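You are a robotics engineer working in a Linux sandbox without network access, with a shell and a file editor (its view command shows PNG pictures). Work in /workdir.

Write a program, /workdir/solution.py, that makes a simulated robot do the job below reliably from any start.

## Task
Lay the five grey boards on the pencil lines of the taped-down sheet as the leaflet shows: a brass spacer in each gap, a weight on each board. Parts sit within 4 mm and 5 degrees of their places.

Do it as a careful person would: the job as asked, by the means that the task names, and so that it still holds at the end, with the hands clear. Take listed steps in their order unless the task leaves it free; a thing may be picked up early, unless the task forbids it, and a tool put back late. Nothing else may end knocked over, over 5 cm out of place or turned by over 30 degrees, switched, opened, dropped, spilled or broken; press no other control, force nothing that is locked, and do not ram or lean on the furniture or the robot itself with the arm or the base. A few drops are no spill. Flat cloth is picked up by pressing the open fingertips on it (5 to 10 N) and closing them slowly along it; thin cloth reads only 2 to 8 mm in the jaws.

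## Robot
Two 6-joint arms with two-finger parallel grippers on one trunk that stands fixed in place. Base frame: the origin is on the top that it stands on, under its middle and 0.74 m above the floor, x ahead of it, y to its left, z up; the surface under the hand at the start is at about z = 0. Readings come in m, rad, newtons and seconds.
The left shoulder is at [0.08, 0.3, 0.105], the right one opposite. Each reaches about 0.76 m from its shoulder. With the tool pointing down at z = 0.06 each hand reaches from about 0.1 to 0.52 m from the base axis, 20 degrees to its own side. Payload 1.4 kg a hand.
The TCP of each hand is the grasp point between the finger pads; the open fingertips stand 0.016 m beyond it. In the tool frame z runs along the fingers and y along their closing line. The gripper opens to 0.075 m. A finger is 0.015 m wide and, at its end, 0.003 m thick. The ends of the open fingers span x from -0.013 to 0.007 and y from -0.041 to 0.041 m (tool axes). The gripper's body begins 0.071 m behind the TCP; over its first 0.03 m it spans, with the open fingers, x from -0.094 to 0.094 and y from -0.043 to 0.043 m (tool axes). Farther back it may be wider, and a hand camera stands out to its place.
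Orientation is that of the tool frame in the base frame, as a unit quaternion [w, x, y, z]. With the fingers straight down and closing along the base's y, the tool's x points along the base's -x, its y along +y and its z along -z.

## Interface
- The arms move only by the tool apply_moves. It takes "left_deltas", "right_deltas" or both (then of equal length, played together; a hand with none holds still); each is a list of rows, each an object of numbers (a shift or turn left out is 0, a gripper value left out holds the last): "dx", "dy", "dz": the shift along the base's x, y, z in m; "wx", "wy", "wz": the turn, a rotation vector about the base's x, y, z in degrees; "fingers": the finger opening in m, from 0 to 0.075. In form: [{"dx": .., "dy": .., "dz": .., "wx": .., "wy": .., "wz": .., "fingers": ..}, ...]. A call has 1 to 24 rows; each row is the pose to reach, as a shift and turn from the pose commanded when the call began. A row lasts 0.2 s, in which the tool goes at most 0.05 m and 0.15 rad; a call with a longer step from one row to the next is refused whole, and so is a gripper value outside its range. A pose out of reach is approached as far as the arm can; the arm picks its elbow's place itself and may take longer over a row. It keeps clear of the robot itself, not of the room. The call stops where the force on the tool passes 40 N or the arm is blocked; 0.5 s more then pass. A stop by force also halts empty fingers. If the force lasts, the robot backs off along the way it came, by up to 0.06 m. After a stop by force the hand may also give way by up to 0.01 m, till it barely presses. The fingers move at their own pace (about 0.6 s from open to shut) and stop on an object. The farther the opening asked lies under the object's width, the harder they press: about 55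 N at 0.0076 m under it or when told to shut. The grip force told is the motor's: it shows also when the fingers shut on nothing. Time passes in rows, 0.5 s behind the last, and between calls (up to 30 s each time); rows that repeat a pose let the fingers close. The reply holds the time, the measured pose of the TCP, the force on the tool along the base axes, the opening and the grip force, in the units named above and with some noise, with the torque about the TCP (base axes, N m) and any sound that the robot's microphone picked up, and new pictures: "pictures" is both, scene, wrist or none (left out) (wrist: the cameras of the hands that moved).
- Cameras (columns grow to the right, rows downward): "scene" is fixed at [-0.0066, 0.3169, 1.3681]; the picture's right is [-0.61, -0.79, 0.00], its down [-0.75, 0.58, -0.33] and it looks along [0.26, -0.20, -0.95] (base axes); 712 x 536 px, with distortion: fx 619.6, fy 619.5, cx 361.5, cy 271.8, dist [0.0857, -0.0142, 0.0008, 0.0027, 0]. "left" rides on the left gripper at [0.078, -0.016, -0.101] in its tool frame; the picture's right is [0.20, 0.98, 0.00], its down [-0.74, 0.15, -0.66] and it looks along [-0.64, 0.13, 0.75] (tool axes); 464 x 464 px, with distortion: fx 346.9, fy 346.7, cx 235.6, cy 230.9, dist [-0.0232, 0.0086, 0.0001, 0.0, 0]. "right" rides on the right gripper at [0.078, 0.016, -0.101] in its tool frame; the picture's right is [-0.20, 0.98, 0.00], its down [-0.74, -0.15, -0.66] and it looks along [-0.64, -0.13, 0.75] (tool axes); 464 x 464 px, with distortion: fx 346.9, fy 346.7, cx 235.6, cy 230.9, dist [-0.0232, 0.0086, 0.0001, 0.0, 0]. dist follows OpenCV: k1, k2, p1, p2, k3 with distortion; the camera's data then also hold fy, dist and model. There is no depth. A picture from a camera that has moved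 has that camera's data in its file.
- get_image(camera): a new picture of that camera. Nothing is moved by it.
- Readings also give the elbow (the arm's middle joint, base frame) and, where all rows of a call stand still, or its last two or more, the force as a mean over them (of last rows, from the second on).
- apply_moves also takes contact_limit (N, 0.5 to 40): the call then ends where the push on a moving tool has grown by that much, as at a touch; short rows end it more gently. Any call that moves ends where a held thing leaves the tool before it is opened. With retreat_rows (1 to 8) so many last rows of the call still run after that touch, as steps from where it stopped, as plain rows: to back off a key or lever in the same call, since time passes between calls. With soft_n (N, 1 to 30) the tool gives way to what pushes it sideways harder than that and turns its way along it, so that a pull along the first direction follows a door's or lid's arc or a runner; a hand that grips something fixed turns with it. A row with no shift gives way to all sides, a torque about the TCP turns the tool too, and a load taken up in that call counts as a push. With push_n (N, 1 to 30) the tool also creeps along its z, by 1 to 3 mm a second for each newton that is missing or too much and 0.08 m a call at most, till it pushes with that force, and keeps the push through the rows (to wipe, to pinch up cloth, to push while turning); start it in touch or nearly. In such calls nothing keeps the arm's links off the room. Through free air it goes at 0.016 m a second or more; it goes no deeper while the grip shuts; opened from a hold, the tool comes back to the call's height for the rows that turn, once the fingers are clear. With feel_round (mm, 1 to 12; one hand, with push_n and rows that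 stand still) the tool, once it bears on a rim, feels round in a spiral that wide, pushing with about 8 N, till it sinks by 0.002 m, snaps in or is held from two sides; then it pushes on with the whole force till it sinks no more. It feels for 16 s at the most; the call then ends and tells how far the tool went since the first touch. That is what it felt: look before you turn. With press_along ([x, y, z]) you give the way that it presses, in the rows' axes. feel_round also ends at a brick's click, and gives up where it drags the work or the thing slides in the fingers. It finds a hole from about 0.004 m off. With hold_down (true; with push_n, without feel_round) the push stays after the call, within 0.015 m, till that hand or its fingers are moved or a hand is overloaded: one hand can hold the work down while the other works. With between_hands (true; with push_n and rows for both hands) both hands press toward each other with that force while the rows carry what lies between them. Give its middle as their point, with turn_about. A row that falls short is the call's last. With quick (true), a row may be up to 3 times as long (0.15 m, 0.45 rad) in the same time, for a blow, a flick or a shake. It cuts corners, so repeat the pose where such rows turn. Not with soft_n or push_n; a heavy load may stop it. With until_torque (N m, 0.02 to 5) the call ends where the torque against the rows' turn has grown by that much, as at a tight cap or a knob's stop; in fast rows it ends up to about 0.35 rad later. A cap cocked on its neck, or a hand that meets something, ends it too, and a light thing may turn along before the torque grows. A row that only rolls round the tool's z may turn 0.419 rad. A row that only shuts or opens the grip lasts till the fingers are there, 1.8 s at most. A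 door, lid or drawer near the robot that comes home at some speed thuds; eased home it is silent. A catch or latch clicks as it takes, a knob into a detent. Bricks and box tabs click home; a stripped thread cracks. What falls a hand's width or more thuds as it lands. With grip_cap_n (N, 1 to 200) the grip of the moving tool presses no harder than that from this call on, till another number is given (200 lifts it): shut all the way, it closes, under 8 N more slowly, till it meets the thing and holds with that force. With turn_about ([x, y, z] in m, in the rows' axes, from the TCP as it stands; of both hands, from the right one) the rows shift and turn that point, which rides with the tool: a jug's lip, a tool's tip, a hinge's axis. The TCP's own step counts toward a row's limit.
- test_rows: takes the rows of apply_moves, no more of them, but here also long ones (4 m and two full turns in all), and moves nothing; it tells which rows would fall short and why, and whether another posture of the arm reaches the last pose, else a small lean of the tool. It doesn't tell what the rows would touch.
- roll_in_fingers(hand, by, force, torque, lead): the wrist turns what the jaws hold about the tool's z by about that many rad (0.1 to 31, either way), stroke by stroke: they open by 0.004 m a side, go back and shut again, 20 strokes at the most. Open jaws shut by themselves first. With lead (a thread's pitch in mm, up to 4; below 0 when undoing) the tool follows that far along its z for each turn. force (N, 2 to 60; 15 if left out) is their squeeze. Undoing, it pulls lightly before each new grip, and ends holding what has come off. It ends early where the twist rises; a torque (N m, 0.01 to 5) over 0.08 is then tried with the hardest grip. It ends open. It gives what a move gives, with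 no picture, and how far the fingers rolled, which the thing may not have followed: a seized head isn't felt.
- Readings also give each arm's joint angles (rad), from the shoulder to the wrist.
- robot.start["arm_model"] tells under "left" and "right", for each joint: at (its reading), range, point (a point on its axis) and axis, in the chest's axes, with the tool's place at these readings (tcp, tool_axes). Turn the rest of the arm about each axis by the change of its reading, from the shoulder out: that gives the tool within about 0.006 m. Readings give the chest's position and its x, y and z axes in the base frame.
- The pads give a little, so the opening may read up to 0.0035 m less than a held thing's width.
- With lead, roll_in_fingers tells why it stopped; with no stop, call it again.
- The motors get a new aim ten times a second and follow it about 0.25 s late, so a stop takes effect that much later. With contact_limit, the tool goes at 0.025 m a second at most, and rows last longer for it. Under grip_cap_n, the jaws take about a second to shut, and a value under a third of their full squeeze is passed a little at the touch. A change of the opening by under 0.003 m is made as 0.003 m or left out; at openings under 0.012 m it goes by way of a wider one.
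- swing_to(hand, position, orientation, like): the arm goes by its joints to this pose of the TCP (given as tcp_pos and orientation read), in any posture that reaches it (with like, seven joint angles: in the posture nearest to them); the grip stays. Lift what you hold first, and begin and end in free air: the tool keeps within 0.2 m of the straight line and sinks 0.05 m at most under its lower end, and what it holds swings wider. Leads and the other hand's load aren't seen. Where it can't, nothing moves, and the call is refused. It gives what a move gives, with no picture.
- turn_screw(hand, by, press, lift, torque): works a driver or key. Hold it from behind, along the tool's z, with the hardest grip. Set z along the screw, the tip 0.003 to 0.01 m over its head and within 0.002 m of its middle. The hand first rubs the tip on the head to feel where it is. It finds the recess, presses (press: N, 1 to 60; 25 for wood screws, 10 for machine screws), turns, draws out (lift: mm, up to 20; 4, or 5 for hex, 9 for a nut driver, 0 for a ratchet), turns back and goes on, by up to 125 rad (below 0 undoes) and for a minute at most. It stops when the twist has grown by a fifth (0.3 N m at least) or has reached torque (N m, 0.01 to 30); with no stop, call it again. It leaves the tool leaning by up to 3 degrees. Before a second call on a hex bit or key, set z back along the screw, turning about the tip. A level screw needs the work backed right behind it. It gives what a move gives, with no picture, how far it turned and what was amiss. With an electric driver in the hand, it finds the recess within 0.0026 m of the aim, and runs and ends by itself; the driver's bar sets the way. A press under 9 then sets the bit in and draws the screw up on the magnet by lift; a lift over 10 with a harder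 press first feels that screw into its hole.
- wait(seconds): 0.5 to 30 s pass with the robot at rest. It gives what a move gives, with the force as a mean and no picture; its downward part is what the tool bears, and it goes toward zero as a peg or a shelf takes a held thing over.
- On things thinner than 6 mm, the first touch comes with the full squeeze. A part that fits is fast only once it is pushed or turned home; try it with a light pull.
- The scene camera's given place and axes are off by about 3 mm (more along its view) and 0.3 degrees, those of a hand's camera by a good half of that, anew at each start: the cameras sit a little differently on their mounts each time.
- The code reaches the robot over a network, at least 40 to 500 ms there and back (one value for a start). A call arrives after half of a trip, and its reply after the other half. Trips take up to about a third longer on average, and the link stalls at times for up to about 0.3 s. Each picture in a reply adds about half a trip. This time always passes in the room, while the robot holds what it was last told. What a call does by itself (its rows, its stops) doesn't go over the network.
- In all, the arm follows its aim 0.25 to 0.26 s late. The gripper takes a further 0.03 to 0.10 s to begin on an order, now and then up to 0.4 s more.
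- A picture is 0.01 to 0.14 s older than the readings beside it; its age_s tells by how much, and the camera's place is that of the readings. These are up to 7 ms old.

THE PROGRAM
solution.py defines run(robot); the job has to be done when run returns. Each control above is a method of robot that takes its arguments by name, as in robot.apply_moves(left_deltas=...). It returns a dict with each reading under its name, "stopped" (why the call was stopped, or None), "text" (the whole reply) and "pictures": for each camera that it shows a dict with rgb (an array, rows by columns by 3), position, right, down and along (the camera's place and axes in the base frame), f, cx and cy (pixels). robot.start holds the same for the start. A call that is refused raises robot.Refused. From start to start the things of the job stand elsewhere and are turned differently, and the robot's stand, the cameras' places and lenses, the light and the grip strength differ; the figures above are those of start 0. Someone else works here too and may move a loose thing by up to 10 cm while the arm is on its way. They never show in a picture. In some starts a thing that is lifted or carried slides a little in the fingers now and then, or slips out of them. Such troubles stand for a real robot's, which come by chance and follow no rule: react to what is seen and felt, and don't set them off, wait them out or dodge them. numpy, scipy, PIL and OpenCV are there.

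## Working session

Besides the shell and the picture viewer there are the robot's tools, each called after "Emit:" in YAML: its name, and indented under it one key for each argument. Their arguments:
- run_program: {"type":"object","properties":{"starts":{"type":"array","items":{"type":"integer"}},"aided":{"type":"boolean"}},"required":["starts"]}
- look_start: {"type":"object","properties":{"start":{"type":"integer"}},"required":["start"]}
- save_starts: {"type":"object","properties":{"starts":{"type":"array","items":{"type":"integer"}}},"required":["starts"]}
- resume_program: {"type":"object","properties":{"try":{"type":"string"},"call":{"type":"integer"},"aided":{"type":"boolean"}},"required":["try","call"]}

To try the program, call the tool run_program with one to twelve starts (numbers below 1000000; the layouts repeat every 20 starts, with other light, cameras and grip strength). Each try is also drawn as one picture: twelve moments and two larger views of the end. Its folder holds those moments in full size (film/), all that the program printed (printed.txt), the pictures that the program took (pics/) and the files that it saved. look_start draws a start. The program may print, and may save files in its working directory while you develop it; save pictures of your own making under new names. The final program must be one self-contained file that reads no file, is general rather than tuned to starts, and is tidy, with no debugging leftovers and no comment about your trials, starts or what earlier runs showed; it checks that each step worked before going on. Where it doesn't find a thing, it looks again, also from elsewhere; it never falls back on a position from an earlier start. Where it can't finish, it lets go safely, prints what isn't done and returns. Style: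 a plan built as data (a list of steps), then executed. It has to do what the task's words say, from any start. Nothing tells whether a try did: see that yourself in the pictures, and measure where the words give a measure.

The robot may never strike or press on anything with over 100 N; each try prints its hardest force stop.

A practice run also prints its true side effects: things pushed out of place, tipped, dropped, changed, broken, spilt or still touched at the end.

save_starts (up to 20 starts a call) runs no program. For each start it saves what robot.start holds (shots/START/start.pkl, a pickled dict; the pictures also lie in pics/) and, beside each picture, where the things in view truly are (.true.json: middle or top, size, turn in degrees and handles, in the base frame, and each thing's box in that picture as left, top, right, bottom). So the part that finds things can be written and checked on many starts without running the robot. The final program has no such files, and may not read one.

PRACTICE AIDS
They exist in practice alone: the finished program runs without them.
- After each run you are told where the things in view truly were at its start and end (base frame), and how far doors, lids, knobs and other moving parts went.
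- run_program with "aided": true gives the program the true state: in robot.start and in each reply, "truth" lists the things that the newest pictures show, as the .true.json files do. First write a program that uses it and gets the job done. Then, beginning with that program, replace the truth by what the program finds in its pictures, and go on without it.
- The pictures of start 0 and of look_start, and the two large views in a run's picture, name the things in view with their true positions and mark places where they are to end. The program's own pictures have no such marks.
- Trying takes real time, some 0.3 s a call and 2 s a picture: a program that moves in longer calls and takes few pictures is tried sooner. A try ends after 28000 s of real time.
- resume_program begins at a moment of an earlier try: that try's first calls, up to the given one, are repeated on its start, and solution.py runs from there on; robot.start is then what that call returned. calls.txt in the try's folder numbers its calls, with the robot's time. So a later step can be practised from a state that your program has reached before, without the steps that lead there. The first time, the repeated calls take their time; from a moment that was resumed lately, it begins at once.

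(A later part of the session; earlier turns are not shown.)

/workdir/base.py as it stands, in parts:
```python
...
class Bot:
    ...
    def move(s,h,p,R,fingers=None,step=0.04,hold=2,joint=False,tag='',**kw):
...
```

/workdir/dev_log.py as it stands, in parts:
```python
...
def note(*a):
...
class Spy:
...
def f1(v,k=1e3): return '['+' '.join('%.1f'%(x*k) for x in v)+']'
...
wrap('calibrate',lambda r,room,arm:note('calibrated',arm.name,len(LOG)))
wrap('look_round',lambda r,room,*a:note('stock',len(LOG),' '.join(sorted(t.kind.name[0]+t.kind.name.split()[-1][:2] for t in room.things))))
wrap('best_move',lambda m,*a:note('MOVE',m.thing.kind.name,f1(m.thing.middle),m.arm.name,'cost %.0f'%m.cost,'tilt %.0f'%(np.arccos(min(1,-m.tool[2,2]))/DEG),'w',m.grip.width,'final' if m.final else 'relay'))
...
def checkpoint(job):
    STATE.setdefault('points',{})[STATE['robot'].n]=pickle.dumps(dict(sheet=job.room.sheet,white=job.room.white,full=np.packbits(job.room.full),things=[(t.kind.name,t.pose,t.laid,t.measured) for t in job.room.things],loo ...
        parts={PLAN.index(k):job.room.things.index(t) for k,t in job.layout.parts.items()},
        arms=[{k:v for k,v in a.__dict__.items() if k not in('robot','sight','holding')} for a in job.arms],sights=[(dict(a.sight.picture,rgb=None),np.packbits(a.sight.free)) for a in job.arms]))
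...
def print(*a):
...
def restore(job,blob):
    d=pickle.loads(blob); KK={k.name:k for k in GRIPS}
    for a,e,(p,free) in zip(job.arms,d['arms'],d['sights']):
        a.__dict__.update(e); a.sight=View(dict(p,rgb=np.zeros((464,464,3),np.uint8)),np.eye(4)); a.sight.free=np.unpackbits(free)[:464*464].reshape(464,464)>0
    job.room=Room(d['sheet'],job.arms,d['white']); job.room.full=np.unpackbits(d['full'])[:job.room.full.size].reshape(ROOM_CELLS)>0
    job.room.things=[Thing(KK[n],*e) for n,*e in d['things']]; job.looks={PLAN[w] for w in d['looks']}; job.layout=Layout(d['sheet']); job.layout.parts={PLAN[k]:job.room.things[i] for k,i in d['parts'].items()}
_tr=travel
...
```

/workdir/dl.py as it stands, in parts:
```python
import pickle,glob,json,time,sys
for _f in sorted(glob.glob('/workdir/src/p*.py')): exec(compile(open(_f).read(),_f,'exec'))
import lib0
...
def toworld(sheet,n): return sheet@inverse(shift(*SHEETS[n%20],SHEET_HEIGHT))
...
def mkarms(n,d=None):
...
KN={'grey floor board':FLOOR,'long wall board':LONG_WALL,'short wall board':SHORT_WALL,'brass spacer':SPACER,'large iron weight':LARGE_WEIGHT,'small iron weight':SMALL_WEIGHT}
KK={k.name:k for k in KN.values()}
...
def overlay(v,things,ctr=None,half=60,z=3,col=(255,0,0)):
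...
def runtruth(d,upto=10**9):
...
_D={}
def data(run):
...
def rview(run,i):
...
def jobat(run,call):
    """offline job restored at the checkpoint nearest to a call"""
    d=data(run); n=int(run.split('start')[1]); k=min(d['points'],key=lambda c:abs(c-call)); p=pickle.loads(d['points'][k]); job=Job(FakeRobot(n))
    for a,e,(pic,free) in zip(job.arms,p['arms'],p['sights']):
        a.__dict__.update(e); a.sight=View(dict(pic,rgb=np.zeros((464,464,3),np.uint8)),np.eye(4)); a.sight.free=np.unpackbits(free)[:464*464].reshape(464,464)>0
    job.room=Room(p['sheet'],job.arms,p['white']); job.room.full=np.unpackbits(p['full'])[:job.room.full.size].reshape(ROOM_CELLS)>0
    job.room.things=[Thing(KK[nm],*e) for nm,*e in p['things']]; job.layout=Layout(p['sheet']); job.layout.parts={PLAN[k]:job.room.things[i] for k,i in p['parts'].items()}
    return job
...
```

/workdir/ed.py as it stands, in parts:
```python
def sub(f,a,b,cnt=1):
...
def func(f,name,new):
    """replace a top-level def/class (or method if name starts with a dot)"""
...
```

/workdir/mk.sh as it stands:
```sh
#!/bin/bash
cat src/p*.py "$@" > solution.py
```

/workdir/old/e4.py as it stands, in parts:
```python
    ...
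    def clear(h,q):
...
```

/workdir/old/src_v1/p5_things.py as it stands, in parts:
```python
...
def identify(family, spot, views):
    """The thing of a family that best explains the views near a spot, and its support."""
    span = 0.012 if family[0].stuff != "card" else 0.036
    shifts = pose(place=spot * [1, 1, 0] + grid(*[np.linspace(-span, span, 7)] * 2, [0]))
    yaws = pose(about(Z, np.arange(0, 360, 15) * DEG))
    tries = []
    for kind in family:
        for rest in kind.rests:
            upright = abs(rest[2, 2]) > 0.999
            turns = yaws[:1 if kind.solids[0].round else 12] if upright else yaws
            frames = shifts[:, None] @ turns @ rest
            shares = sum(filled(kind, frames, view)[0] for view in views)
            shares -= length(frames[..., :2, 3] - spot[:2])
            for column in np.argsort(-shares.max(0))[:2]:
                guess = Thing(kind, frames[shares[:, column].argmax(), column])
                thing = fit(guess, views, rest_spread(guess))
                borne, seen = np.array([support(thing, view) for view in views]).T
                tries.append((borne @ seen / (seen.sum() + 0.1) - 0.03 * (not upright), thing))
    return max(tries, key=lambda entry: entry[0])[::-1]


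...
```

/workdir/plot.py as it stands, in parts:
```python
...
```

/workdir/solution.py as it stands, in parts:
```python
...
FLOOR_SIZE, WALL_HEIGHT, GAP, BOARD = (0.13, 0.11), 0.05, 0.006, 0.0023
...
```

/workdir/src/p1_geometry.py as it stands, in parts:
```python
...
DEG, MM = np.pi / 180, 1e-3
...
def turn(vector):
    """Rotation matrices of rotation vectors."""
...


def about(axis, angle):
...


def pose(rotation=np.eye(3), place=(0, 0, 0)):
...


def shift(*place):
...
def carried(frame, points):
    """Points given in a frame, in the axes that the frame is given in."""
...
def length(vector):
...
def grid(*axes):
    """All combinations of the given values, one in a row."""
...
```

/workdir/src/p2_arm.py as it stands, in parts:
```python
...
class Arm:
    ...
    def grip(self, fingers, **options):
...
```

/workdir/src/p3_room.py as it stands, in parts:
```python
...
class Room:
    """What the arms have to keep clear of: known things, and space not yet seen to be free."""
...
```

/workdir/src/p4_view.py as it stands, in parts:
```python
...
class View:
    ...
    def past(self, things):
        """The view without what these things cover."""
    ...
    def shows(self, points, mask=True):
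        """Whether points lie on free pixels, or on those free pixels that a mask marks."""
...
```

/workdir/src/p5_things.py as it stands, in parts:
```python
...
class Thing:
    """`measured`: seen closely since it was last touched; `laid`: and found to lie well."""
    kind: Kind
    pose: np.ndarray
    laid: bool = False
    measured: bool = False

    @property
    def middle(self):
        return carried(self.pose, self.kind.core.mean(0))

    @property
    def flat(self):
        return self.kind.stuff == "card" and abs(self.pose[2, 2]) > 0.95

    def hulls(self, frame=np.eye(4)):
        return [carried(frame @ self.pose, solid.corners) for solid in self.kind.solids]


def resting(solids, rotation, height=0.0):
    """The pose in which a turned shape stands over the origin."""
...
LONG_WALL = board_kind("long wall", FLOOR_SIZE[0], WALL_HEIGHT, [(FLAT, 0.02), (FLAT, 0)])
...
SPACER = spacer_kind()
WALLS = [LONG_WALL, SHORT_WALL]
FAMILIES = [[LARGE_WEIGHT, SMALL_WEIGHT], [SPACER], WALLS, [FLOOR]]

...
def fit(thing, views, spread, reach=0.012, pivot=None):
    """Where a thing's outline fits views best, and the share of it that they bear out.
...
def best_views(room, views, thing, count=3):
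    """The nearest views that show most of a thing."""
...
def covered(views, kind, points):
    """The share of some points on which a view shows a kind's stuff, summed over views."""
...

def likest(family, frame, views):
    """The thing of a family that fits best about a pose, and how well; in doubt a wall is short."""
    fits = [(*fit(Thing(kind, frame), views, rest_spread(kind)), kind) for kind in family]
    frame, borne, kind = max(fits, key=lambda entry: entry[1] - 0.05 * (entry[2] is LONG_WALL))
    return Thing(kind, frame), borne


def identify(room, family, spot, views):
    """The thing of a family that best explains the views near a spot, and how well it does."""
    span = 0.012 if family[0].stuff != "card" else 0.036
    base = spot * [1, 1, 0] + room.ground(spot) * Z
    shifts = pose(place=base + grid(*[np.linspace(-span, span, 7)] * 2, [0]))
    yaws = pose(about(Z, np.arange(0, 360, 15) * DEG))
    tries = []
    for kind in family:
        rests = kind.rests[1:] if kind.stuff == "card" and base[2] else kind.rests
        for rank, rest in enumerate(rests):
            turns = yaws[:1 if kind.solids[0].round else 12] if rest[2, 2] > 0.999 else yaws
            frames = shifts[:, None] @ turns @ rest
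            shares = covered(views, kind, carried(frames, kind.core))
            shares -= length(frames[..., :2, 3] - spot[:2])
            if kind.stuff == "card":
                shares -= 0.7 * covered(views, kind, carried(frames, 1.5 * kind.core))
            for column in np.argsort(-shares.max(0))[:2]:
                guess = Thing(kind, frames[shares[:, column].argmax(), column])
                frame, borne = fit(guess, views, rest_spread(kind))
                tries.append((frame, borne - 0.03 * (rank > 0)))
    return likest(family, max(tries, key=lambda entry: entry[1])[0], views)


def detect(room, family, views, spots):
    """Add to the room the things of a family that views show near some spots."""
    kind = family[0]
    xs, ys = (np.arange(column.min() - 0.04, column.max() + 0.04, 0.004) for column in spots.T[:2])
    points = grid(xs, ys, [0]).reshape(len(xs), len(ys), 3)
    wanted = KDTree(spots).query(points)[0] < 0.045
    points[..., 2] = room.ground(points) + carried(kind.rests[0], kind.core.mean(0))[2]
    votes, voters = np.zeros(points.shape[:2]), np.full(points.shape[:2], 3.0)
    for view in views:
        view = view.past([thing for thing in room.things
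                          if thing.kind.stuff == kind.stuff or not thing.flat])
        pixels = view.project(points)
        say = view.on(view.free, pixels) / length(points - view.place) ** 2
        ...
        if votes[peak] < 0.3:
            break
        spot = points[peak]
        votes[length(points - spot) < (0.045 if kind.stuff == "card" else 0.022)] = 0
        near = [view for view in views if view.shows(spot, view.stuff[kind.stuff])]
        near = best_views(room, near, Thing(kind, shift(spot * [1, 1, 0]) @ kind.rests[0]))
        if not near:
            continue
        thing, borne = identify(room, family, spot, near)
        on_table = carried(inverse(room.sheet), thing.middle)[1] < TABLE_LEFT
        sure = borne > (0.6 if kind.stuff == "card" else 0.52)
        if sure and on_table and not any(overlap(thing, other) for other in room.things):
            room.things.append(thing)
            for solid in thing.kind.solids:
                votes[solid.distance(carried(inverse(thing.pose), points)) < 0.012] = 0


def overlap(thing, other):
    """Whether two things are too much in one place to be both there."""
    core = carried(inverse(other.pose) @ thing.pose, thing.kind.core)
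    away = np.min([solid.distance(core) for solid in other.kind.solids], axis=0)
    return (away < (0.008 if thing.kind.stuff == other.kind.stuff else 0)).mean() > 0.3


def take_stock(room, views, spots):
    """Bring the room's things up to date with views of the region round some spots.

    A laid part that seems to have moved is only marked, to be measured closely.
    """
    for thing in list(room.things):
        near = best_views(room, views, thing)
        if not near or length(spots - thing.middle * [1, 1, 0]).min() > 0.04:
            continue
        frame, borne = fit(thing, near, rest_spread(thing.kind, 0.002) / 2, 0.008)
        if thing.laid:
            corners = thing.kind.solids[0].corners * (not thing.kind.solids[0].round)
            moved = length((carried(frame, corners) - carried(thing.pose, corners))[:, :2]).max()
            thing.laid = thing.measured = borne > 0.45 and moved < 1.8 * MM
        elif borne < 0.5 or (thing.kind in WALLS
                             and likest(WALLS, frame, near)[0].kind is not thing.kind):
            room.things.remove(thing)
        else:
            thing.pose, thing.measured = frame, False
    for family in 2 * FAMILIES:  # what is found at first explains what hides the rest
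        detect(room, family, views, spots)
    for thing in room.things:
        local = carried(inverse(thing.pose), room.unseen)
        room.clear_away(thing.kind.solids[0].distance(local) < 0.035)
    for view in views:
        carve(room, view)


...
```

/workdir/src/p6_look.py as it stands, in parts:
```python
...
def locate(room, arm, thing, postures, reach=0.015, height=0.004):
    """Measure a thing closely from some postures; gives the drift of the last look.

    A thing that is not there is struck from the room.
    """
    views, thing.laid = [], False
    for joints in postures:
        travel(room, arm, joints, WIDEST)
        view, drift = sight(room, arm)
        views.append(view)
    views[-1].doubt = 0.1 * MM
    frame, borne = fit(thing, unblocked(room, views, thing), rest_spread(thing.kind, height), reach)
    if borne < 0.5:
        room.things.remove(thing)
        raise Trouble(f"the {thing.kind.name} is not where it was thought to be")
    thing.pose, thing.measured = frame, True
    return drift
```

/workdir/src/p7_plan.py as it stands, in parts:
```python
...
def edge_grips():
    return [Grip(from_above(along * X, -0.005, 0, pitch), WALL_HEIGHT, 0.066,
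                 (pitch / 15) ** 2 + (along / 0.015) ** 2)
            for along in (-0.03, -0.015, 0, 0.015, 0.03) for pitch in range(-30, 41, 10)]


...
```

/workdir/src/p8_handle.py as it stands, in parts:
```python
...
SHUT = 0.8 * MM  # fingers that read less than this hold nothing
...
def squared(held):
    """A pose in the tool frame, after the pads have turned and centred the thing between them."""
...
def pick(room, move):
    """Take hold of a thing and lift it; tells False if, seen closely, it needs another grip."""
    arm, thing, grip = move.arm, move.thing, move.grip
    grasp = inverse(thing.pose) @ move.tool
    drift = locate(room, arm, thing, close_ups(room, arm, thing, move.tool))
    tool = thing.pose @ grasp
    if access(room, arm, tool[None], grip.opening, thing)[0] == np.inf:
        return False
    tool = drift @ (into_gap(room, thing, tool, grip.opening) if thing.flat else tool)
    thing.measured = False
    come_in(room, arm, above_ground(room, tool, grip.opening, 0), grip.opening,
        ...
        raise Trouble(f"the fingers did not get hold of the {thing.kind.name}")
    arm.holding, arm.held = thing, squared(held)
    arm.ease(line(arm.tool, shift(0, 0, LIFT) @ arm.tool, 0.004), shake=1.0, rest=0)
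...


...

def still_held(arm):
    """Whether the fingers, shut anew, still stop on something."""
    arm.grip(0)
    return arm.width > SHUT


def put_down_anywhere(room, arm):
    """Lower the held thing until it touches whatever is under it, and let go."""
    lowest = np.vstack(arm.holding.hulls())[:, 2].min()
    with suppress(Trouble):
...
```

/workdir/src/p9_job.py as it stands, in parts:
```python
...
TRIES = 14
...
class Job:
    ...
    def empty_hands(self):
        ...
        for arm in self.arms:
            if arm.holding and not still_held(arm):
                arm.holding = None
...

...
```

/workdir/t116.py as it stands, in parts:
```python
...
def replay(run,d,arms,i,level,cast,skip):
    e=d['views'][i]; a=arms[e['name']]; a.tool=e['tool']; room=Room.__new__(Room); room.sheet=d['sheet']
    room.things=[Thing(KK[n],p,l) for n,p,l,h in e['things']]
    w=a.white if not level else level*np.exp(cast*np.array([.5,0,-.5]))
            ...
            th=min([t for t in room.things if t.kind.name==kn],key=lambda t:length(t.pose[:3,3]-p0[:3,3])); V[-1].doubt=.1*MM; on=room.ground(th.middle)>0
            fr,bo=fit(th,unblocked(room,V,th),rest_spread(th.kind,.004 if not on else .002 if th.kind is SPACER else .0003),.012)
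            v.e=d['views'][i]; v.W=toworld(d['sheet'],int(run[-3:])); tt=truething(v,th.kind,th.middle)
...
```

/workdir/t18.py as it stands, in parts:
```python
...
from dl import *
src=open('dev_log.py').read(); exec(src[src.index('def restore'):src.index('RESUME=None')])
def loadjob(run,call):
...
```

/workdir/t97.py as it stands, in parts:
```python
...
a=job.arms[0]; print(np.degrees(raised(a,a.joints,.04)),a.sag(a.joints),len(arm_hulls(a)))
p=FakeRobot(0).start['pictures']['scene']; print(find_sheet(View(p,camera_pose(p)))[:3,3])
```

```bash
cd /workdir && export OMP_NUM_THREADS=1 && cat > /tmp/e.py <<'EOF'
import sys; sys.path.insert(0,'/workdir')
from ed import *
sub('p5','''    """`measured`: seen closely since it was last touched; `laid`: and found to lie well."""
    kind: Kind
    pose: np.ndarray
    laid: bool = False''','''    """`measured`: seen closely since it was last touched; `laid`: and found to lie well.

    A wall that has `fallen` may lean on anything or lie on other boards.
    """
    kind: Kind
    pose: np.ndarray
    fallen: bool = False
    laid: bool = False''')
sub('p5','''self.kind.stuff == "card" and abs(self.pose[2, 2]) > 0.95''','''self.kind.stuff == "card" and abs(self.pose[2, 2]) > 0.95 and not self.fallen''')
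sub('p5','''FAMILIES = [[''','''WALL_LEANS = [(0 * X, height) for height in (BOARD, 0.012, 0.023)]
WALL_LEANS += [(lean * DEG, 0) for lean in (7 * Y, 15 * Y, 25 * Y, 25 * X, 50 * X, 72 * X)]
FAMILIES = [[''')
func('p5','rest_spread','''
def rest_spread(thing, height=0.004):
    """How far a thing that was roughly found may be turned and shifted."""
    tilt = 0.3 if thing.kind is SPACER or thing.fallen else 0.03
    return np.array([tilt, tilt, 0.3, 0.02, 0.02, 0.008 if thing.fallen else height])
''')
func('p5','likest','''
def likest(family, frame, views):
    """The thing of a family that fits best about a pose, and how well; in doubt a wall is short."""
    things = [Thing(kind, frame) for kind in family]
    fits = [(*fit(thing, views, rest_spread(thing)), thing.kind) for thing in things]
    frame, borne, kind = max(fits, key=lambda entry: entry[1] - 0.05 * (entry[2] is LONG_WALL))
    return Thing(kind, frame), borne
''')
sub('p5','fit(guess, views, rest_spread(kind))','fit(guess, views, rest_spread(guess))')
sub('p5','rest_spread(thing.kind, 0.002)','rest_spread(thing, 0.002)')
sub('p6','rest_spread(thing.kind, height)','rest_spread(thing, height)')
sub('p5','''def detect(room, family, views, spots):
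    """Add to the room the things of a family that views show near some spots."""''','''def identify_fallen(room, family, spot, views):
    """Likewise for a wall that lies anyhow; it has to explain card that nothing known explains."""
    bare = [view.past(room.things) for view in views]
    places = spot * [1, 1, 0] + grid(*[np.linspace(-0.066, 0.066, 12)] * 2, [0])
    grounds = np.unique(room.ground(places))
    yaws, tries = pose(about(Z, np.arange(0, 360, 15) * DEG)), []
    for kind, (lean, height), ground in itertools.product(family, WALL_LEANS, grounds):
        rest = resting(kind.solids, turn(lean), ground + height)
        frames = shift(places)[:, None] @ yaws[:24 if lean.any() else 12] @ rest
        cores = carried(frames, kind.core)
        shares = (covered(views, kind, cores) + covered(bare, kind, cores)
                  - covered(bare, kind, carried(frames, 1.5 * kind.core)))
        for column in np.argsort(-shares.max(0))[:2]:
            guess = Thing(kind, frames[shares[:, column].argmax(), column], fallen=True)
            guess.pose, borne = fit(guess, views, rest_spread(guess))
            new = covered(bare, kind, carried(guess.pose, kind.core)) > 0.15 * len(views)
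            tries.append((guess, borne * new))
    return max(tries, key=lambda entry: entry[1])


def detect(room, family, views, spots, method=identify):
    """Add to the room the things of a family that views show near some spots."""''')
sub('p5','thing, borne = identify(room, family, spot, near)','thing, borne = method(room, family, spot, near)')
sub('p5','''    return (away < (0.008 if thing.kind.stuff == other.kind.stuff else 0)).mean() > 0.3''','''    if thing.kind.stuff != other.kind.stuff:
        return (away < 0).mean() > 0.3
    return (away < 0.008).mean() > 0.3 and not (thing.fallen or other.fallen)''')
sub('p5','''        detect(room, family, views, spots)
    for thing''','''        detect(room, family, views, spots)
    kinds = [thing.kind for thing in room.things]
    if missing := [kind for kind in WALLS if kinds.count(kind) < 2]:
        detect(room, missing, views, spots, identify_fallen)
    for thing''')
sub('dev_log.py',"things=[(t.kind.name,t.pose,t.laid,t.measured) for t in job.room.things]","things=[(t.kind.name,t.pose,t.fallen,t.laid,t.measured) for t in job.room.things]")
sub('dev_log.py',"[Thing(KK[n],*e) for n,*e in d['things']]","[Thing(KK[n],e[0],*([False]*(len(e)==3)+e[1:])) for n,*e in d['things']]")
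sub('dl.py',"[Thing(KK[nm],*e) for nm,*e in p['things']]","[Thing(KK[nm],e[0],*([False]*(len(e)==3)+e[1:])) for nm,*e in p['things']]")
sub('t116.py',"Thing(KK[n],p,l)","Thing(KK[n],p,False,l)")
EOF
python /tmp/e.py; grep -n "rest_spread(" t116.py t97.py t96.py t115.py t86.py; sed -i 's/rest_spread(th.kind/rest_spread(th/' t116.py; cat t97.py t115.py; python ev.py 029_start171 310 420 150 | head -50
```

```text
t116.py:19:            fr,bo=fit(th,unblocked(room,V,th),rest_spread(th.kind,.004 if not on else .002 if th.kind is SPACER else .0003),.012)
# smoke test of vision + planning on a recorded run
from dl import *
run=sys.argv[1]; d=data(run); c=max(d['points']); job=jobat(run,c); room=job.room; wh=lambda a,g:np.zeros(len(g))
V=[rview(run,i) for i,e in enumerate(d['views']) if e['call']>c and e['tag']=='look_round']; spots=carried(room.sheet,grid(*[np.arange(-4,5)*.027]*2,[-.012]))
take_stock(room,V,spots); print(len(V),len(room.things),sum(t.laid for t in room.things))
for st,th in list(job.layout.parts.items())[::4]:
    print(st,[round(overlooks(room,a,th)[0]) if overlooks(room,a,th)[0]<1e9 else None for a in job.arms],job.layout.lies_well(st,job.leniency(st)), bool(best_push(room,job.arms,th,job.layout.goal(st),wh)) if th.flat else '')
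a=job.arms[0]; print(np.degrees(raised(a,a.joints,.04)),a.sag(a.joints),len(arm_hulls(a)))
p=FakeRobot(0).start['pictures']['scene']; print(find_sheet(View(p,camera_pose(p)))[:3,3])
from t107 import *
def newwhites(run):
    c,arms=cal(run)
    return {nm:paper_white([View(blown(e,a.white,0),e['true'],None,e['hand']) for e in c['views'] if e['name']==nm],c['sheet']) for nm,a in arms.items()}
def classes(v):
    im=np.zeros(v.smooth.shape,np.uint8)
    for k,c in dict(table=(0,0,160),wood=(160,80,0),card=(255,0,255),brass=(255,255,0),iron=(0,200,0)).items(): im[v.stuff[k]]=c
    return im
if __name__=='__main__':
  ims=[]
  for run,pick in(('029_start169',None),('029_start170',[57,58])):
    W=newwhites(run); d=data(run); n=int(run[-3:])
    for e in d['views']:
        if e['name'] in W: e['white']=W[e['name']]
    i0=max(i for i,e in enumerate(d['views']) if e['tag']=='calibrate')+2; V=[]
    while d['views'][i0]['tag']=='look_round': V.append(rview(run,i0)); i0+=1
    room=Room(d['sheet'],mkarms(n,d)); take_stock(room,V,grid(np.arange(0,.7,.03),np.arange(-.6,.6,.03),[0]))
    T=runtruth(d,i0)
    for t in T: t['at']=carried(toworld(d['sheet'],n),t['centre'])
    print(run,len(V),len(room.things),compare(room.things,T))
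    if pick is None:
        f=[t['at'] for t in T if 'floor' in t['name']][0]; S=sorted([v for v in V if v.shows(f)],key=lambda v:length(v.place-f))[:2]
    else: S=[rview(run,i) for i in pick]
    ims+=[np.vstack([v.picture['rgb'][:340],classes(v)[:340]]) for v in S]
  cv2.imwrite('v/a.png',np.hstack(ims)[...,::-1])
  import resource; print(resource.getrusage(0).ru_maxrss/1e3)
 p106(.79,0mm,0°) put l107(.89,1mm,1°) => 0.64 [1.4 0.3 -0.1] [0.5 -0.2 -0.3]
319 shwaN: Lc11t10w50 l109(.93,1mm,0°) w49.1 <329 STOP stopped in row 13 (left hand): the held thing left the tool; the commanded pose is now the measured one stopped in row 13 (left hand): the held t> !the left arm stopped short (stopped in row 13 (left hand): the held th p111(.00,0mm,0°) p112(.00,0mm,0°) put stock13 l117(.60,1mm,1°) => 0.53 [1.4 1.0 0.0] [0.6 0.3 0.0] stock13
```

```bash
cd /workdir && export OMP_NUM_THREADS=1 && cat > t122.py <<'EOF'
# replay of take_stock: t122.py RUN first_view [draw]
from dl import *
def rounds(run):
    E=data(run)['views']; out=[]
    for i,e in enumerate(E):
        if e['tag']=='look_round':
            if out and out[-1][-1]==i-1: out[-1].append(i)
            else: out.append([i])
    return out
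def roomat(run,i):
    d=data(run); n=int(run.split('start')[1]); room=Room(d['sheet'],mkarms(n,d))
    room.things=[Thing(KK[nm],p.copy(),False,l) for nm,p,l,h in d['views'][i]['things']]; return room
def truths(run,idx):
    d=data(run); W=toworld(d['sheet'],int(run.split('start')[1])); T=runtruth(dict(views=[d['views'][i] for i in idx]))
    for t in T: t['at']=carried(W,t['centre'])
    return T
def report(room,T):
    out=[]
    for t in T:
        if KN.get(t['name']) in WALLS:
            c=[th for th in room.things if th.kind is KN[t['name']] and length(th.middle-t['at'])<0.04]
            if not c: out.append(f"MISS {t['name']} {t['centre']} t{t['tilt']}"); continue
            th=min(c,key=lambda th:length(th.middle-t['at']))
            if not th.laid: out.append(f"{th.kind.name} fallen={th.fallen} {((th.middle-t['at'])*1e3).round(1)} t{np.degrees(np.arccos(min(1,abs(th.pose[2,2])))):.0f}/{t['tilt']}")
    return '; '.join(out)+f' n={len(room.things)}'
if __name__=='__main__':
  run=sys.argv[1]; ims=[]
  for idx in rounds(run):
    if idx[0]<int(sys.argv[2]): continue
    room=roomat(run,idx[0]); V=[rview(run,i) for i in idx]; t0=time.time()
    spots=grid(np.arange(0,.7,.03),np.arange(-.6,.6,.03),[0]); spots=spots[sum(v.shows(spots)&(length(v.place-spots)<.36) for v in V)>1]
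    take_stock(room,V,spots); print(idx[0],idx[-1],'%.0fs'%(time.time()-t0),report(room,truths(run,idx)),[ (t.middle*1e3).round() for t in room.things if t.fallen])
    for th in room.things:
        if th.fallen: ims+=[overlay(v,[th],th.middle,110,2) for v in best_views(room,V,th)]
  if ims: cv2.imwrite('v/a.png',np.hstack(ims[:4])[...,::-1])
EOF
python t122.py 029_start171 110
```

```text
113 116 2s long wall fallen=False [-0.5 -0.2  0.2] t1/0; short wall fallen=True [-0.3  0.  -0.5] t0/0 n=14 [array([322., 330.,  15.])]Traceback (most recent call last):
  File "/workdir/t122.py", line 30, in <module>
    room=roomat(run,idx[0]); V=[rview(run,i) for i in idx]; t0=time.time()
                                ~~~~~^^^^^^^
  File "/workdir/dl.py", line 87, in rview
    d=data(run); e=d['views'][i]; v=mkview(e); v.index=i; v.run=run
                                    ~~~~~~^^^
  File "/workdir/dl.py", line 16, in mkview
    p=dict(e['picture'],rgb=cv2.imdecode(e['picture']['rgb'],1)); v=View(p,e['camera'],e['white'] if white is None else white,e['hand']); v.tag=e['tag']; v.name=e['name']; v.e=e; return v
                            ~~~~~~~~~~~~^^^^^^^^^^^^^^^^^^^^^^^
cv2.error: OpenCV(4.12.0) /io/opencv/modules/imgcodecs/src/loadsave.cpp:1266: error: (-215:Assertion failed) !buf.empty() in function 'imdecode_'
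```

```bash
cd /workdir && export OMP_NUM_THREADS=1 && cat > t123.py <<'EOF'
# false positives of the fallen mode
from t122 import *
import dl
for run in sys.argv[1:]:
    E=data(run)['views']
    for idx in rounds(run)[:2]:
        if any(E[i]['picture']['rgb'] is None for i in idx): continue
        room=roomat(run,idx[0]); V=[rview(run,i) for i in idx]
        spots=grid(np.arange(0,.7,.03),np.arange(-.6,.6,.03),[0]); spots=spots[sum(v.shows(spots)&(length(v.place-spots)<.36) for v in V)>1]
        take_stock(room,V,spots); n=len(room.things); out=[]; t0=time.time()
        def m(room,family,spot,near):
            th,b=identify_fallen(room,family,spot,near); out.append(f'{b:.2f}({len(near)}){(th.middle*1e3).round()}'); return th,0
        detect(room,WALLS,V,spots,m); print(run,idx[0],n,'%.0fs'%(time.time()-t0),*out,flush=True)
    dl._D.clear()
EOF
(timeout 560 python t123.py 029_start{162,164,165,166,167} > o1.txt 2>&1 & timeout 560 python t123.py 029_start{171,173,174,178} > o2.txt 2>&1; wait; cat o1.txt o2.txt)
```

```text
029_start162 28 14 14s 0.57(1)[ -46. -152.   16.] 0.24(3)[ 391. -410.   28.] 0.20(3)[ 416. -405.   14.] 0.57(1)[ -46. -152.   16.] 0.31(3)[ 526. -550.   30.] 0.20(3)[ 378. -401.   29.] 0.29(3)[ 453. -520.   20.] 0.33(1)[-71.  47.  13.] 0.47(3)[711. 345.   1.] 0.28(2)[ 403. -400.   27.] 0.36(2)[ 648. -543.   21.] 0.24(3)[ 410. -550.   26.] 0.48(3)[716. 344.  -2.] 0.22(3)[ 435. -484.   31.]
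029_start162 122 14 0s
029_start164 22 12 9s 0.28(3)[ 292. -533.   32.] 0.29(3)[ 306. -520.   26.] 0.49(3)[589. 264.  29.] 0.28(3)[ 306. -524.   25.] 0.44(3)[619. 239.   4.] 0.28(3)[ 306. -524.   25.] 0.21(2)[ 323. -542.   24.]
029_start164 95 14 0s
029_start165 23 14 13s 0.25(3)[ 359. -280.   19.] 0.26(3)[ 357. -280.   22.] 0.54(2)[ 606. -413.   25.] 0.46(2)[ 641. -437.   10.] 0.56(2)[ 605. -416.   24.] 0.31(3)[ 451. -426.   25.] 0.53(2)[ 607. -411.   26.] 0.18(3)[ 375. -238.   14.] 0.38(2)[ 449. -426.   28.] 0.28(2)[ 657. -502.   23.] 0.25(2)[ 372. -421.   29.] 0.43(1)[ 615. -434.   11.] 0.56(1)[ 512. -423.   29.]
029_start165 113 14 0s
029_start166 26 13 8s 0.23(3)[ 197. -388.   25.] 0.22(2)[ 213. -378.   21.] 0.26(2)[ 320. -536.   27.] 0.16(3)[ 323. -527.   24.] 0.52(3)[311. 488.  16.] 0.31(2)[ 316. -562.   28.] 0.41(2)[528. 371.   2.]
029_start166 78 14 1s 0.19(1)[660. 391.  24.] 0.24(1)[594. 389.  24.]
029_start167 22 14 13s 0.30(3)[ 336. -322.   13.] 0.37(2)[ 293. -327.   25.] 0.26(3)[ 585. -474.   16.] 0.33(2)[572. 425.  15.] 0.34(3)[598. 445.  17.] 0.38(2)[ 311. -497.   27.] 0.25(2)[ 338. -319.   16.] 0.37(2)[ 579. -466.   28.] 0.42(1)[ 380. -258.   24.] 0.33(1)[ 407. -491.   16.] 0.43(2)[600. 439.  27.] 0.29(2)[ 468. -466.   18.] 0.31(1)[ 437. -480.   24.] 0.28(1)[573. 423.  11.]
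029_start167 57 14 0s 0.51(1)[665. 114.  23.]
029_start171 82 14 11s 0.34(3)[ 348. -274.   31.] 0.34(3)[ 348. -274.   31.] 0.30(1)[ 441. -417.   25.] 0.33(2)[ 363. -410.   29.] 0.23(3)[ 346. -262.   14.] 0.34(3)[ 350. -283.   29.] 0.34(2)[ 612. -406.   25.] 0.32(2)[ 366. -410.   26.] 0.33(2)[ 408. -409.   19.] 0.32(1)[ 484. -413.   23.] 0.48(1)[ 630. -416.   16.] 0.46(1)[ 364. -409.   27.] 0.30(1)[ 376. -445.   15.]
029_start173 25 13 8s 0.20(3)[ 363. -264.   17.] 0.32(3)[ 452. -421.   28.] 0.31(2)[ 357. -309.    8.] 0.35(3)[ 459. -420.   25.] 0.34(1)[ 358. -256.   13.] 0.32(3)[ 452. -421.   28.] 0.27(2)[ 372. -283.   27.] 0.36(1)[ 500. -420.    9.]
029_start173 63 15 0s
029_start174 22 12 13s 0.32(3)[ 345. -383.   33.] 0.25(3)[ 370. -391.   25.] 0.28(3)[ 498. -522.   28.] 0.34(1)[ 470. -523.   16.] 0.29(3)[ 447. -520.   28.] 0.29(2)[ 633. -516.   17.] 0.21(3)[ 366. -540.   12.] 0.32(2)[ 346. -415.   26.] 0.23(2)[ 369. -372.   25.] 0.36(3)[634. 388.  26.] 0.28(3)[ 477. -521.   20.]
029_start174 90 14 0s
029_start178 22 13 5s 0.19(3)[ 305. -505.   27.] 0.18(3)[ 308. -509.   26.] 0.34(2)[ 347. -468.   19.] 0.30(2)[ 335. -465.   29.] 0.18(2)[ 318. -520.   27.]
029_start178 90 13 0s
```

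```bash
cd /workdir && export OMP_NUM_THREADS=1 && cat > /tmp/e.py <<'EOF'
import sys; sys.path.insert(0,'/workdir')
from ed import *
sub('p5','tries.append((guess, borne * new))','tries.append((guess, borne * new - 0.15 / len(views)))')
func('p8','still_held','''
def still_held(arm):
    """Whether the fingers, left to shut until they rest, still stop on something."""
    before = np.inf
    while SHUT < arm.width < before - 0.5 * MM:
        before = arm.width
        arm.grip(0)
    return arm.width > SHUT
''')
sub('p7','for along in (-0.03, -0.015, 0, 0.015, 0.03) for pitch','for along in np.linspace(-0.045, 0.045, 7) for pitch')
sub('p8','''grip.opening) if thing.flat else tool)
    thing.measured = False''','''grip.opening) if thing.kind in WALLS else tool)
    thing.measured = False''')
sub('p8','''    arm.holding, arm.held = thing, squared(held)''','''    arm.holding, arm.held, thing.fallen = thing, squared(held), False''')
sub('dev_log.py',"' '.join(sorted(t.kind.name[0]+t.kind.name.split()[-1][:2] for t in room.things))))","' '.join(sorted(t.kind.name[0]+t.kind.name.split()[-1][:2] for t in room.things))) or [note('PRINT fallen',t.kind.name,f1(t.middle),'t%.0f'%(np.arccos(min(1,abs(t.pose[2,2])))/DEG)) for t in room.things if t.fallen])")
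EOF
python /tmp/e.py; cat > dev_d.py <<'EOF'
UPTO=10; TRIES=12
_rng=np.random.default_rng(); _pick0=pick; _dropped=Counter()
def pick(room,move):
    r=_pick0(room,move)
    key=len([t for t in room.things if t.laid])
    if r and move.thing.kind in WALLS and not _dropped[key] and not room.ground(move.thing.middle): _dropped[key]+=1; STATE['drop']=int(_rng.integers(0,16))
    return r
_ga=Spy.__getattr__
def _ga2(s,k):
    f=_ga(s,k)
    if k!='apply_moves': return f
    def g(**kw):
        if STATE.get('drop') is None: return f(**kw)
        key=[a for a in kw if a.endswith('_deltas')][0]; rows=kw[key]; n=min(STATE['drop'],max(len(rows)-3,0)); STATE['drop']=None
        rows=[dict(r,fingers=0.075) if i>=n else r for i,r in enumerate(rows[:n+3])]
        r=dict(f(**{key:rows})); note('PRINT DROP',n); r['stopped']='dropped'; return r
    return g
Spy.__getattr__=_ga2
EOF
./mk.sh dev_log.py dev_d.py && python -c "import solution" && python t96.py 9 12 2 | tail -3 && python t97.py 029_start174; cat ev.py
```

```text
9  fboR22 lweR2 lwaL11 lwaL11 swaL12 swaL11 sspR4 sspR5 sspR4 sspR37 sweL2 sweL2 sweR1 swe- 11s
11  fboR10 lweL2 lwaL11 lwaL13 swaL11 swaL11 sspL3 sspL3 sspL5 sspR17L2 sweL1 sweL1 sweL3 sweR12 23s
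5 14 10
lay floor board (middle) [10, 11] True False
lay short wall (far) [6, 9] True True
lay spacer (right) [2, 1] True 
lay small weight (right) [2, 1] True 
[-74.95 -24.07  90.97  82.06  90.3   -0.2 ] [ 0.  0. -0. -0. -0. -0.] 11
[0.37 0.06 0.01]
# compact events: ev.py run [from] [to]
import sys,re
run=sys.argv[1]; a=int(sys.argv[2]) if len(sys.argv)>2 else 0; b=int(sys.argv[3]) if len(sys.argv)>3 else 10**9
out=''
for l in open(f'runs/{run}/events.txt'):
    m=re.match(r'\s*(\d+)\s+(\d+) (.*)',l)
    if not m:
        if 'Error' in l or 'Trouble' in l: out+=' !!'+l.strip()[:150]
        continue
    n,t,x=int(m[1]),m[2],m[3].strip()
    if not a<=n<=b or x.startswith(('calibrated','TEXT None stops so far')): continue
    if x.startswith('ADVANCE'): w=x.split(); out+=f'\n{n} {w[1][:2]}{w[2][:2] if w[2][0]!="(" else ""}{x.split("(")[1][:1].upper()}:'
    elif x.startswith('MOVE'): m=re.match(r'.*\[(.*)\] (\w)\w+ cost (\d+) tilt (\d+) w (\S+) (\w)',x); out+=f' {m[2].upper()}c{m[3]}t{m[4]}w{float(m[5])*1e3:.0f}{"" if m[6]=="f" else ">"}'
    elif x.startswith('fit'):
        m=re.match(r'fit (\w)\w+ .*? \[(\d+).*?\] (\S+) \[(.*)\] \[(.*)\]',x); d=[float(v) for v in m[4].split()]; r=[float(v) for v in m[5].split()]
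        out+=f' {m[1]}{m[2]}({m[3][1:]},{sum(v*v for v in d)**.5:.0f}mm,{sum(v*v for v in r)**.5:.0f}°)'
    elif x.startswith('picked'): out+=f' w{float(x.split()[-1])*1e3:.1f}'
    elif x.startswith('pushed'): out+=' push'+x.split()[1][0].upper()+re.sub(r'[ .]','',x[x.index('['):x.index(']')+1]).replace('-0','0')+'t'+x.split('tilt ')[1].split()[0]
    elif x=='put': out+=' put'
    elif x.startswith('=>'): out+=' =>'+x[8:]
    elif x.startswith('PRINT'): out+=' !'+x.split(': ',1)[-1][:70]
    elif x.startswith('stock'): out+=' stock%d'%(len(x.split())-2)
    elif x.startswith('REVIEW'): out+=f'\n{n} REVIEW'
    elif x.startswith(('STOP','TEXT')): out+=f' <{n} '+x[:int(sys.argv[4]) if len(sys.argv)>4 else 110]+'>'
    else: out+=' '+x[:100]
print(out[:6000])
```

Emit:
run_program:
  starts: [208,237,260,225,215,249]
  aided: true

```text
start 208: the program ran to its end; ended at 1195 s after 475 calls; force stops 0; side effects: none; picture: runs/034_start208/film.png
truly, at the start (base frame, m): grey floor board middle [0.515, -0.3, 0.061], turned 0.0 degrees; long wall board middle [0.469, 0.385, 0.021], turned -91.0 degrees; long wall board middle [0.464, 0.305, 0.021], turned -84.0 degrees; short wall board middle [0.324, 0.382, 0.021], turned -91.0 degrees; short wall board middle [0.322, 0.3, 0.021], turned -87.0 degrees; brass spacer middle [0.453, -0.248, 0.012], turned 1.0 degrees; brass spacer middle [0.385, -0.15, 0.009], turned 180.0 degrees; brass spacer middle [0.09, -0.112, 0.012], turned 112.0 degrees; brass spacer middle [0.236, -0.398, 0.012], turned -111.0 degrees; large iron weight middle [0.61, -0.344, 0.022], turned 112.0 degrees; small iron weight middle [0.467, -0.38, 0.022], turned -154.0 degrees; small iron weight middle [0.115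, -0.174, 0.022], turned -150.0 degrees; small iron weight middle [0.444, -0.139, 0.022], turned 179.0 degrees; small iron weight middle [0.398, -0.262, 0.022], turned -9.0 degrees; six-sided bottom board middle [0.33, -0.475, 0.059], turned -180.0 degrees; small wall board middle [0.31, -0.615, 0.029], turned -90.0 degrees
truly, at the end (base frame, m): grey floor board middle [0.375, 0.06, 0.013], turned -90.0 degrees; long wall board middle [0.375, -0.027, 0.013], turned -90.0 degrees; long wall board middle [0.376, 0.147, 0.013], turned -90.0 degrees; short wall board middle [0.278, 0.06, 0.013], turned 180.0 degrees; short wall board middle [0.473, 0.061, 0.013], turned 180.0 degrees; brass spacer middle [0.453, -0.248, 0.012], turned 1.0 degrees; brass spacer middle [0.385, -0.15, 0.009], turned 180.0 degrees; brass spacer middle [0.09, -0.112, 0.012], turned 112.0 degrees; brass spacer middle [0.236, -0.398, 0.012], turned -111.0 degrees; large iron weight middle [0.373, 0.058, 0.036], turned 145.0 degrees; small iron weight middle [0.467, -0.38, 0.022], turned -154.0 degrees; small iron weight middle [0.115, -0.174, 0.022], turned -150.0 degrees; small iron weight middle [0.444, -0.139, 0.022], turned 179.0 degrees; small iron weight middle [0.398, -0.262, 0.022], turned -9.0 degrees; six-sided bottom board middle [0.33, -0.475, 0.059], turned -180.0 degrees; small wall board middle [0.31, -0.615, 0.029], turned -90.0 degrees

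start 237: the program ran to its end; ended at 904 s after 442 calls; force stops 0; side effects: none; picture: runs/034_start237/film.png
truly, at the start (base frame, m): grey floor board middle [0.415, -0.15, 0.061], turned 0.0 degrees; long wall board middle [0.372, 0.54, 0.021], turned -88.0 degrees; long wall board middle [0.372, 0.45, 0.021], turned -92.0 degrees; short wall board middle [0.222, 0.54, 0.021], turned -91.0 degrees; short wall board middle [0.22, 0.457, 0.021], turned -87.0 degrees; brass spacer middle [0.493, -0.032, 0.012], turned -153.0 degrees; brass spacer middle [0.086, -0.108, 0.012], turned 99.0 degrees; brass spacer middle [0.348, -0.157, 0.012], turned 91.0 degrees; large iron weight middle [0.497, -0.23, 0.022], turned -23.0 degrees; small iron weight middle [0.574, -0.056, 0.022], turned -178.0 degrees; small iron weight middle [0.265, -0.249, 0.022], turned 105.0 degrees; small iron weight middle [0.297, -0.088, 0.022], turned 91.0 degrees; small iron weight middle [0.04, 0.12, 0.022], turned -23.0 degrees; pressing pad middle [0.365, -0.325, 0.015], turned -90.0 degrees; leaflet middle [0.544, 0.24, 0.133], turned -90.0 degrees; six-sided bottom board middle [0.23, -0.325, 0.059], turned -180.0 degrees
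truly, at the end (base frame, m): grey floor board middle [0.275, 0.21, 0.013], turned -90.0 degrees; long wall board middle [0.365, 0.495, 0.016], turned 90.0 degrees; long wall board middle [0.372, 0.449, 0.021], turned -92.0 degrees; short wall board middle [0.222, 0.54, 0.021], turned -91.0 degrees; short wall board middle [0.22, 0.457, 0.021], turned -87.0 degrees; brass spacer middle [0.338, -0.023, 0.012], turned -113.0 degrees; brass spacer middle [0.086, -0.108, 0.012], turned 99.0 degrees; brass spacer middle [0.348, -0.157, 0.012], turned 91.0 degrees; small iron weight middle [0.574, -0.056, 0.022], turned -178.0 degrees; small iron weight middle [0.297, -0.088, 0.022], turned 91.0 degrees; small iron weight middle [0.04, 0.12, 0.022], turned -23.0 degrees; small wall board middle [0.21, -0.465, 0.029], turned -90.0 degrees; small wall board middle [0.246, -0.465, 0.029], turned -90.0 degrees; small wall board middle [0.282, -0.465, 0.029], turned -90.0 degrees; six-sided bottom board middle [0.23, -0.325, 0.059], turned -180.0 degrees; small wall board middle [0.318, -0.465, 0.029], turned -90.0 degrees

start 260: the program ran to its end; ended at 1220 s after 570 calls; force stops 0; side effects: none; picture: runs/034_start260/film.png
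truly, at the start (base frame, m): grey floor board middle [0.515, -0.3, 0.061], turned 0.0 degrees; long wall board middle [0.47, 0.391, 0.021], turned -90.0 degrees; long wall board middle [0.472, 0.3, 0.021], turned -92.0 degrees; short wall board middle [0.316, 0.389, 0.021], turned -95.0 degrees; short wall board middle [0.315, 0.306, 0.021], turned -92.0 degrees; brass spacer middle [0.366, -0.197, 0.019], turned 102.0 degrees; brass spacer middle [0.35, -0.116, 0.012], turned -90.0 degrees; brass spacer middle [0.25, -0.217, 0.016], turned -139.0 degrees; brass spacer middle [0.158, -0.242, 0.012], turned 124.0 degrees; large iron weight middle [0.442, -0.179, 0.022], turned 1.0 degrees; small iron weight middle [0.383, -0.362, 0.022], turned 47.0 degrees; small iron weight middle [0.441, -0.283, 0.022], turned -69.0 degrees; small iron weight middle [0.589, -0.29, 0.022], turned -124.0 degrees; six-sided bottom board middle [0.33, -0.475, 0.059], turned -180.0 degrees; pressing pad middle [0.465, -0.475, 0.015], turned -90.0 degrees; leaflet middle [0.648, 0.078, 0.133], turned -91.0 degrees
truly, at the end (base frame, m): grey floor board middle [0.374, 0.06, 0.013], turned -90.0 degrees; long wall board middle [0.376, 0.147, 0.013], turned -90.0 degrees; long wall board middle [0.374, -0.027, 0.013], turned -90.0 degrees; short wall board middle [0.471, 0.06, 0.013], turned 0.0 degrees; short wall board middle [0.276, 0.06, 0.013], turned 180.0 degrees; brass spacer middle [0.366, -0.197, 0.019], turned 102.0 degrees; brass spacer middle [0.35, -0.116, 0.012], turned -90.0 degrees; brass spacer middle [0.25, -0.217, 0.016], turned -139.0 degrees; brass spacer middle [0.158, -0.242, 0.012], turned 124.0 degrees; large iron weight middle [0.375, 0.06, 0.036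], turned 5.0 degrees; small iron weight middle [0.383, -0.362, 0.022], turned 47.0 degrees; small iron weight middle [0.58, -0.19, 0.022], turned -31.0 degrees; small iron weight middle [0.441, -0.283, 0.022], turned -69.0 degrees; small iron weight middle [0.589, -0.29, 0.022], turned -124.0 degrees; six-sided bottom board middle [0.33, -0.475, 0.059], turned -180.0 degrees; small wall board middle [0.31, -0.615, 0.029], turned -90.0 degrees

start 225: the program ran to its end; ended at 942 s after 424 calls; force stops 0; side effects: none; picture: runs/034_start225/film.png
truly, at the start (base frame, m): grey floor board middle [0.515, -0.1, 0.061], turned 0.0 degrees; long wall board middle [0.469, 0.592, 0.021], turned -86.0 degrees; long wall board middle [0.472, 0.498, 0.021], turned -89.0 degrees; short wall board middle [0.324, 0.586, 0.021], turned -89.0 degrees; short wall board middle [0.332, 0.495, 0.021], turned -92.0 degrees; brass spacer middle [0.661, 0.024, 0.012], turned -96.0 degrees; brass spacer middle [0.155, -0.17, 0.012], turned -157.0 degrees; brass spacer middle [0.64, -0.135, 0.012], turned -9.0 degrees; brass spacer middle [0.411, 0.017, 0.012], turned 88.0 degrees; large iron weight middle [0.501, 0.053, 0.022], turned -92.0 degrees; small iron weight middle [0.397, -0.131, 0.022], turned 11.0 degrees; small iron weight middle [0.403, -0.056, 0.022], turned 72.0 degrees; small iron weight middle [0.114, 0.004, 0.022], turned 17.0 degrees; small iron weight middle [0.45, -0.189, 0.022], turned -170.0 degrees; six-sided bottom board middle [0.33, -0.275, 0.059], turned -180.0 degrees; pressing pad middle [0.465, -0.275, 0.015], turned -90.0 degrees
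truly, at the end (base frame, m): grey floor board middle [0.375, 0.259, 0.013], turned -90.0 degrees; long wall board middle [0.375, 0.346, 0.013], turned -90.0 degrees; long wall board middle [0.374, 0.171, 0.013], turned -90.0 degrees; short wall board middle [0.472, 0.261, 0.013], turned 0.0 degrees; short wall board middle [0.279, 0.26, 0.013], turned -180.0 degrees; brass spacer middle [0.661, 0.024, 0.012], turned -96.0 degrees; brass spacer middle [0.155, -0.17, 0.012], turned -157.0 degrees; brass spacer middle [0.64, -0.135, 0.012], turned -9.0 degrees; brass spacer middle [0.411, 0.017, 0.012], turned 88.0 degrees; large iron weight middle [0.373, 0.26, 0.036], turned -89.0 degrees; small iron weight middle [0.397, -0.131, 0.022], turned 11.0 degrees; small iron weight middle [0.403, -0.056, 0.022], turned 72.0 degrees; small iron weight middle [0.114, 0.004, 0.022], turned 17.0 degrees; small iron weight middle [0.45, -0.189, 0.022], turned -170.0 degrees; small wall board middle [0.31, -0.415, 0.029], turned -90.0 degrees; small wall board middle [0.346, -0.415, 0.029], turned -90.0 degrees

start 215: the program ran to its end; ended at 6035 s after 2483 calls; force stops 0; side effects: none; picture: runs/034_start215/film.png
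truly, at the start (base frame, m): grey floor board middle [0.515, -0.3, 0.061], turned 0.0 degrees; long wall board middle [0.472, 0.392, 0.021], turned -93.0 degrees; long wall board middle [0.467, 0.299, 0.021], turned -87.0 degrees; short wall board middle [0.327, 0.388, 0.021], turned -87.0 degrees; short wall board middle [0.319, 0.308, 0.021], turned -82.0 degrees; brass spacer middle [0.442, -0.329, 0.012], turned 59.0 degrees; brass spacer middle [0.559, -0.432, 0.012], turned 7.0 degrees; brass spacer middle [0.247, -0.202, 0.017], turned 80.0 degrees; brass spacer middle [0.404, -0.155, 0.012], turned 63.0 degrees; large iron weight middle [0.14, -0.19, 0.022], turned -177.0 degrees; small iron weight middle [0.317, -0.12, 0.022], turned 30.0 degrees; small iron weight middle [0.409, -0.235, 0.022], turned -120.0 degrees; small iron weight middle [0.566, -0.183, 0.022], turned 123.0 degrees; small iron weight middle [0.495, -0.124, 0.022], turned 11.0 degrees; six-sided bottom board middle [0.33, -0.475, 0.059], turned -180.0 degrees; pressing pad middle [0.465, -0.475, 0.015], turned -90.0 degrees
truly, at the end (base frame, m): grey floor board middle [0.375, 0.06, 0.013], turned -90.0 degrees; long wall board middle [0.374, -0.029, 0.013], turned 90.0 degrees; long wall board middle [0.376, 0.148, 0.016], turned -90.0 degrees; short wall board middle [0.472, 0.061, 0.013], turned -180.0 degrees; short wall board middle [0.326, 0.181, 0.013], turned -136.0 degrees; brass spacer middle [0.442, -0.329, 0.012], turned 59.0 degrees; brass spacer middle [0.559, -0.432, 0.012], turned 7.0 degrees; brass spacer middle [0.247, -0.202, 0.017], turned 80.0 degrees; brass spacer middle [0.404, -0.155, 0.012], turned 63.0 degrees; large iron weight middle [0.375, 0.06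, 0.036], turned 92.0 degrees; small iron weight middle [0.317, -0.12, 0.022], turned 30.0 degrees; small iron weight middle [0.409, -0.235, 0.022], turned -120.0 degrees; small iron weight middle [0.566, -0.183, 0.022], turned 123.0 degrees; small iron weight middle [0.495, -0.124, 0.022], turned 11.0 degrees

start 249: the program ran to its end; ended at 763 s after 370 calls; force stops 0; side effects: none; picture: runs/034_start249/film.png
truly, at the start (base frame, m): grey floor board middle [0.515, -0.3, 0.061], turned 0.0 degrees; long wall board middle [0.471, 0.385, 0.021], turned -90.0 degrees; long wall board middle [0.465, 0.306, 0.021], turned -85.0 degrees; short wall board middle [0.318, 0.394, 0.021], turned -83.0 degrees; short wall board middle [0.327, 0.309, 0.021], turned -90.0 degrees; brass spacer middle [0.583, -0.193, 0.012], turned -108.0 degrees; brass spacer middle [0.661, -0.183, 0.012], turned 162.0 degrees; brass spacer middle [0.206, -0.272, 0.012], turned 49.0 degrees; brass spacer middle [0.349, -0.358, 0.017], turned -162.0 degrees; large iron weight middle [0.403, -0.184, 0.022], turned 11.0 degrees; small iron weight middle [0.375, -0.121, 0.022], turned 153.0 degrees; small iron weight middle [0.148, -0.132, 0.022], turned 82.0 degrees; small iron weight middle [0.453, -0.257, 0.022], turned -52.0 degrees; small iron weight middle [0.13, -0.348, 0.022], turned 21.0 degrees; six-sided bottom board middle [0.33, -0.475, 0.059], turned -180.0 degrees; pressing pad middle [0.465, -0.475, 0.015], turned -90.0 degrees
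truly, at the end (base frame, m): grey floor board middle [0.376, 0.06, 0.013], turned -90.0 degrees; long wall board middle [0.376, 0.145, 0.013], turned -90.0 degrees; long wall board middle [0.375, -0.028, 0.013], turned -90.0 degrees; short wall board middle [0.473, 0.06, 0.013], turned -180.0 degrees; short wall board middle [0.279, 0.061, 0.013], turned -180.0 degrees; brass spacer middle [0.583, -0.193, 0.012], turned -108.0 degrees; brass spacer middle [0.661, -0.183, 0.012], turned 162.0 degrees; brass spacer middle [0.206, -0.272, 0.012], turned 49.0 degrees; brass spacer middle [0.349, -0.358, 0.017], turned -162.0 degrees; large iron weight middle [0.374, 0.059, 0.036], turned 23.0 degrees; small iron weight middle [0.375, -0.121, 0.022], turned 153.0 degrees; small iron weight middle [0.148, -0.132, 0.022], turned 82.0 degrees; small iron weight middle [0.453, -0.257, 0.022], turned -52.0 degrees; small iron weight middle [0.13, -0.348, 0.022], turned 21.0 degrees; six-sided bottom board middle [0.33, -0.475, 0.059], turned -180.0 degrees; small wall board middle [0.31, -0.615, 0.029], turned -90.0 degrees
```

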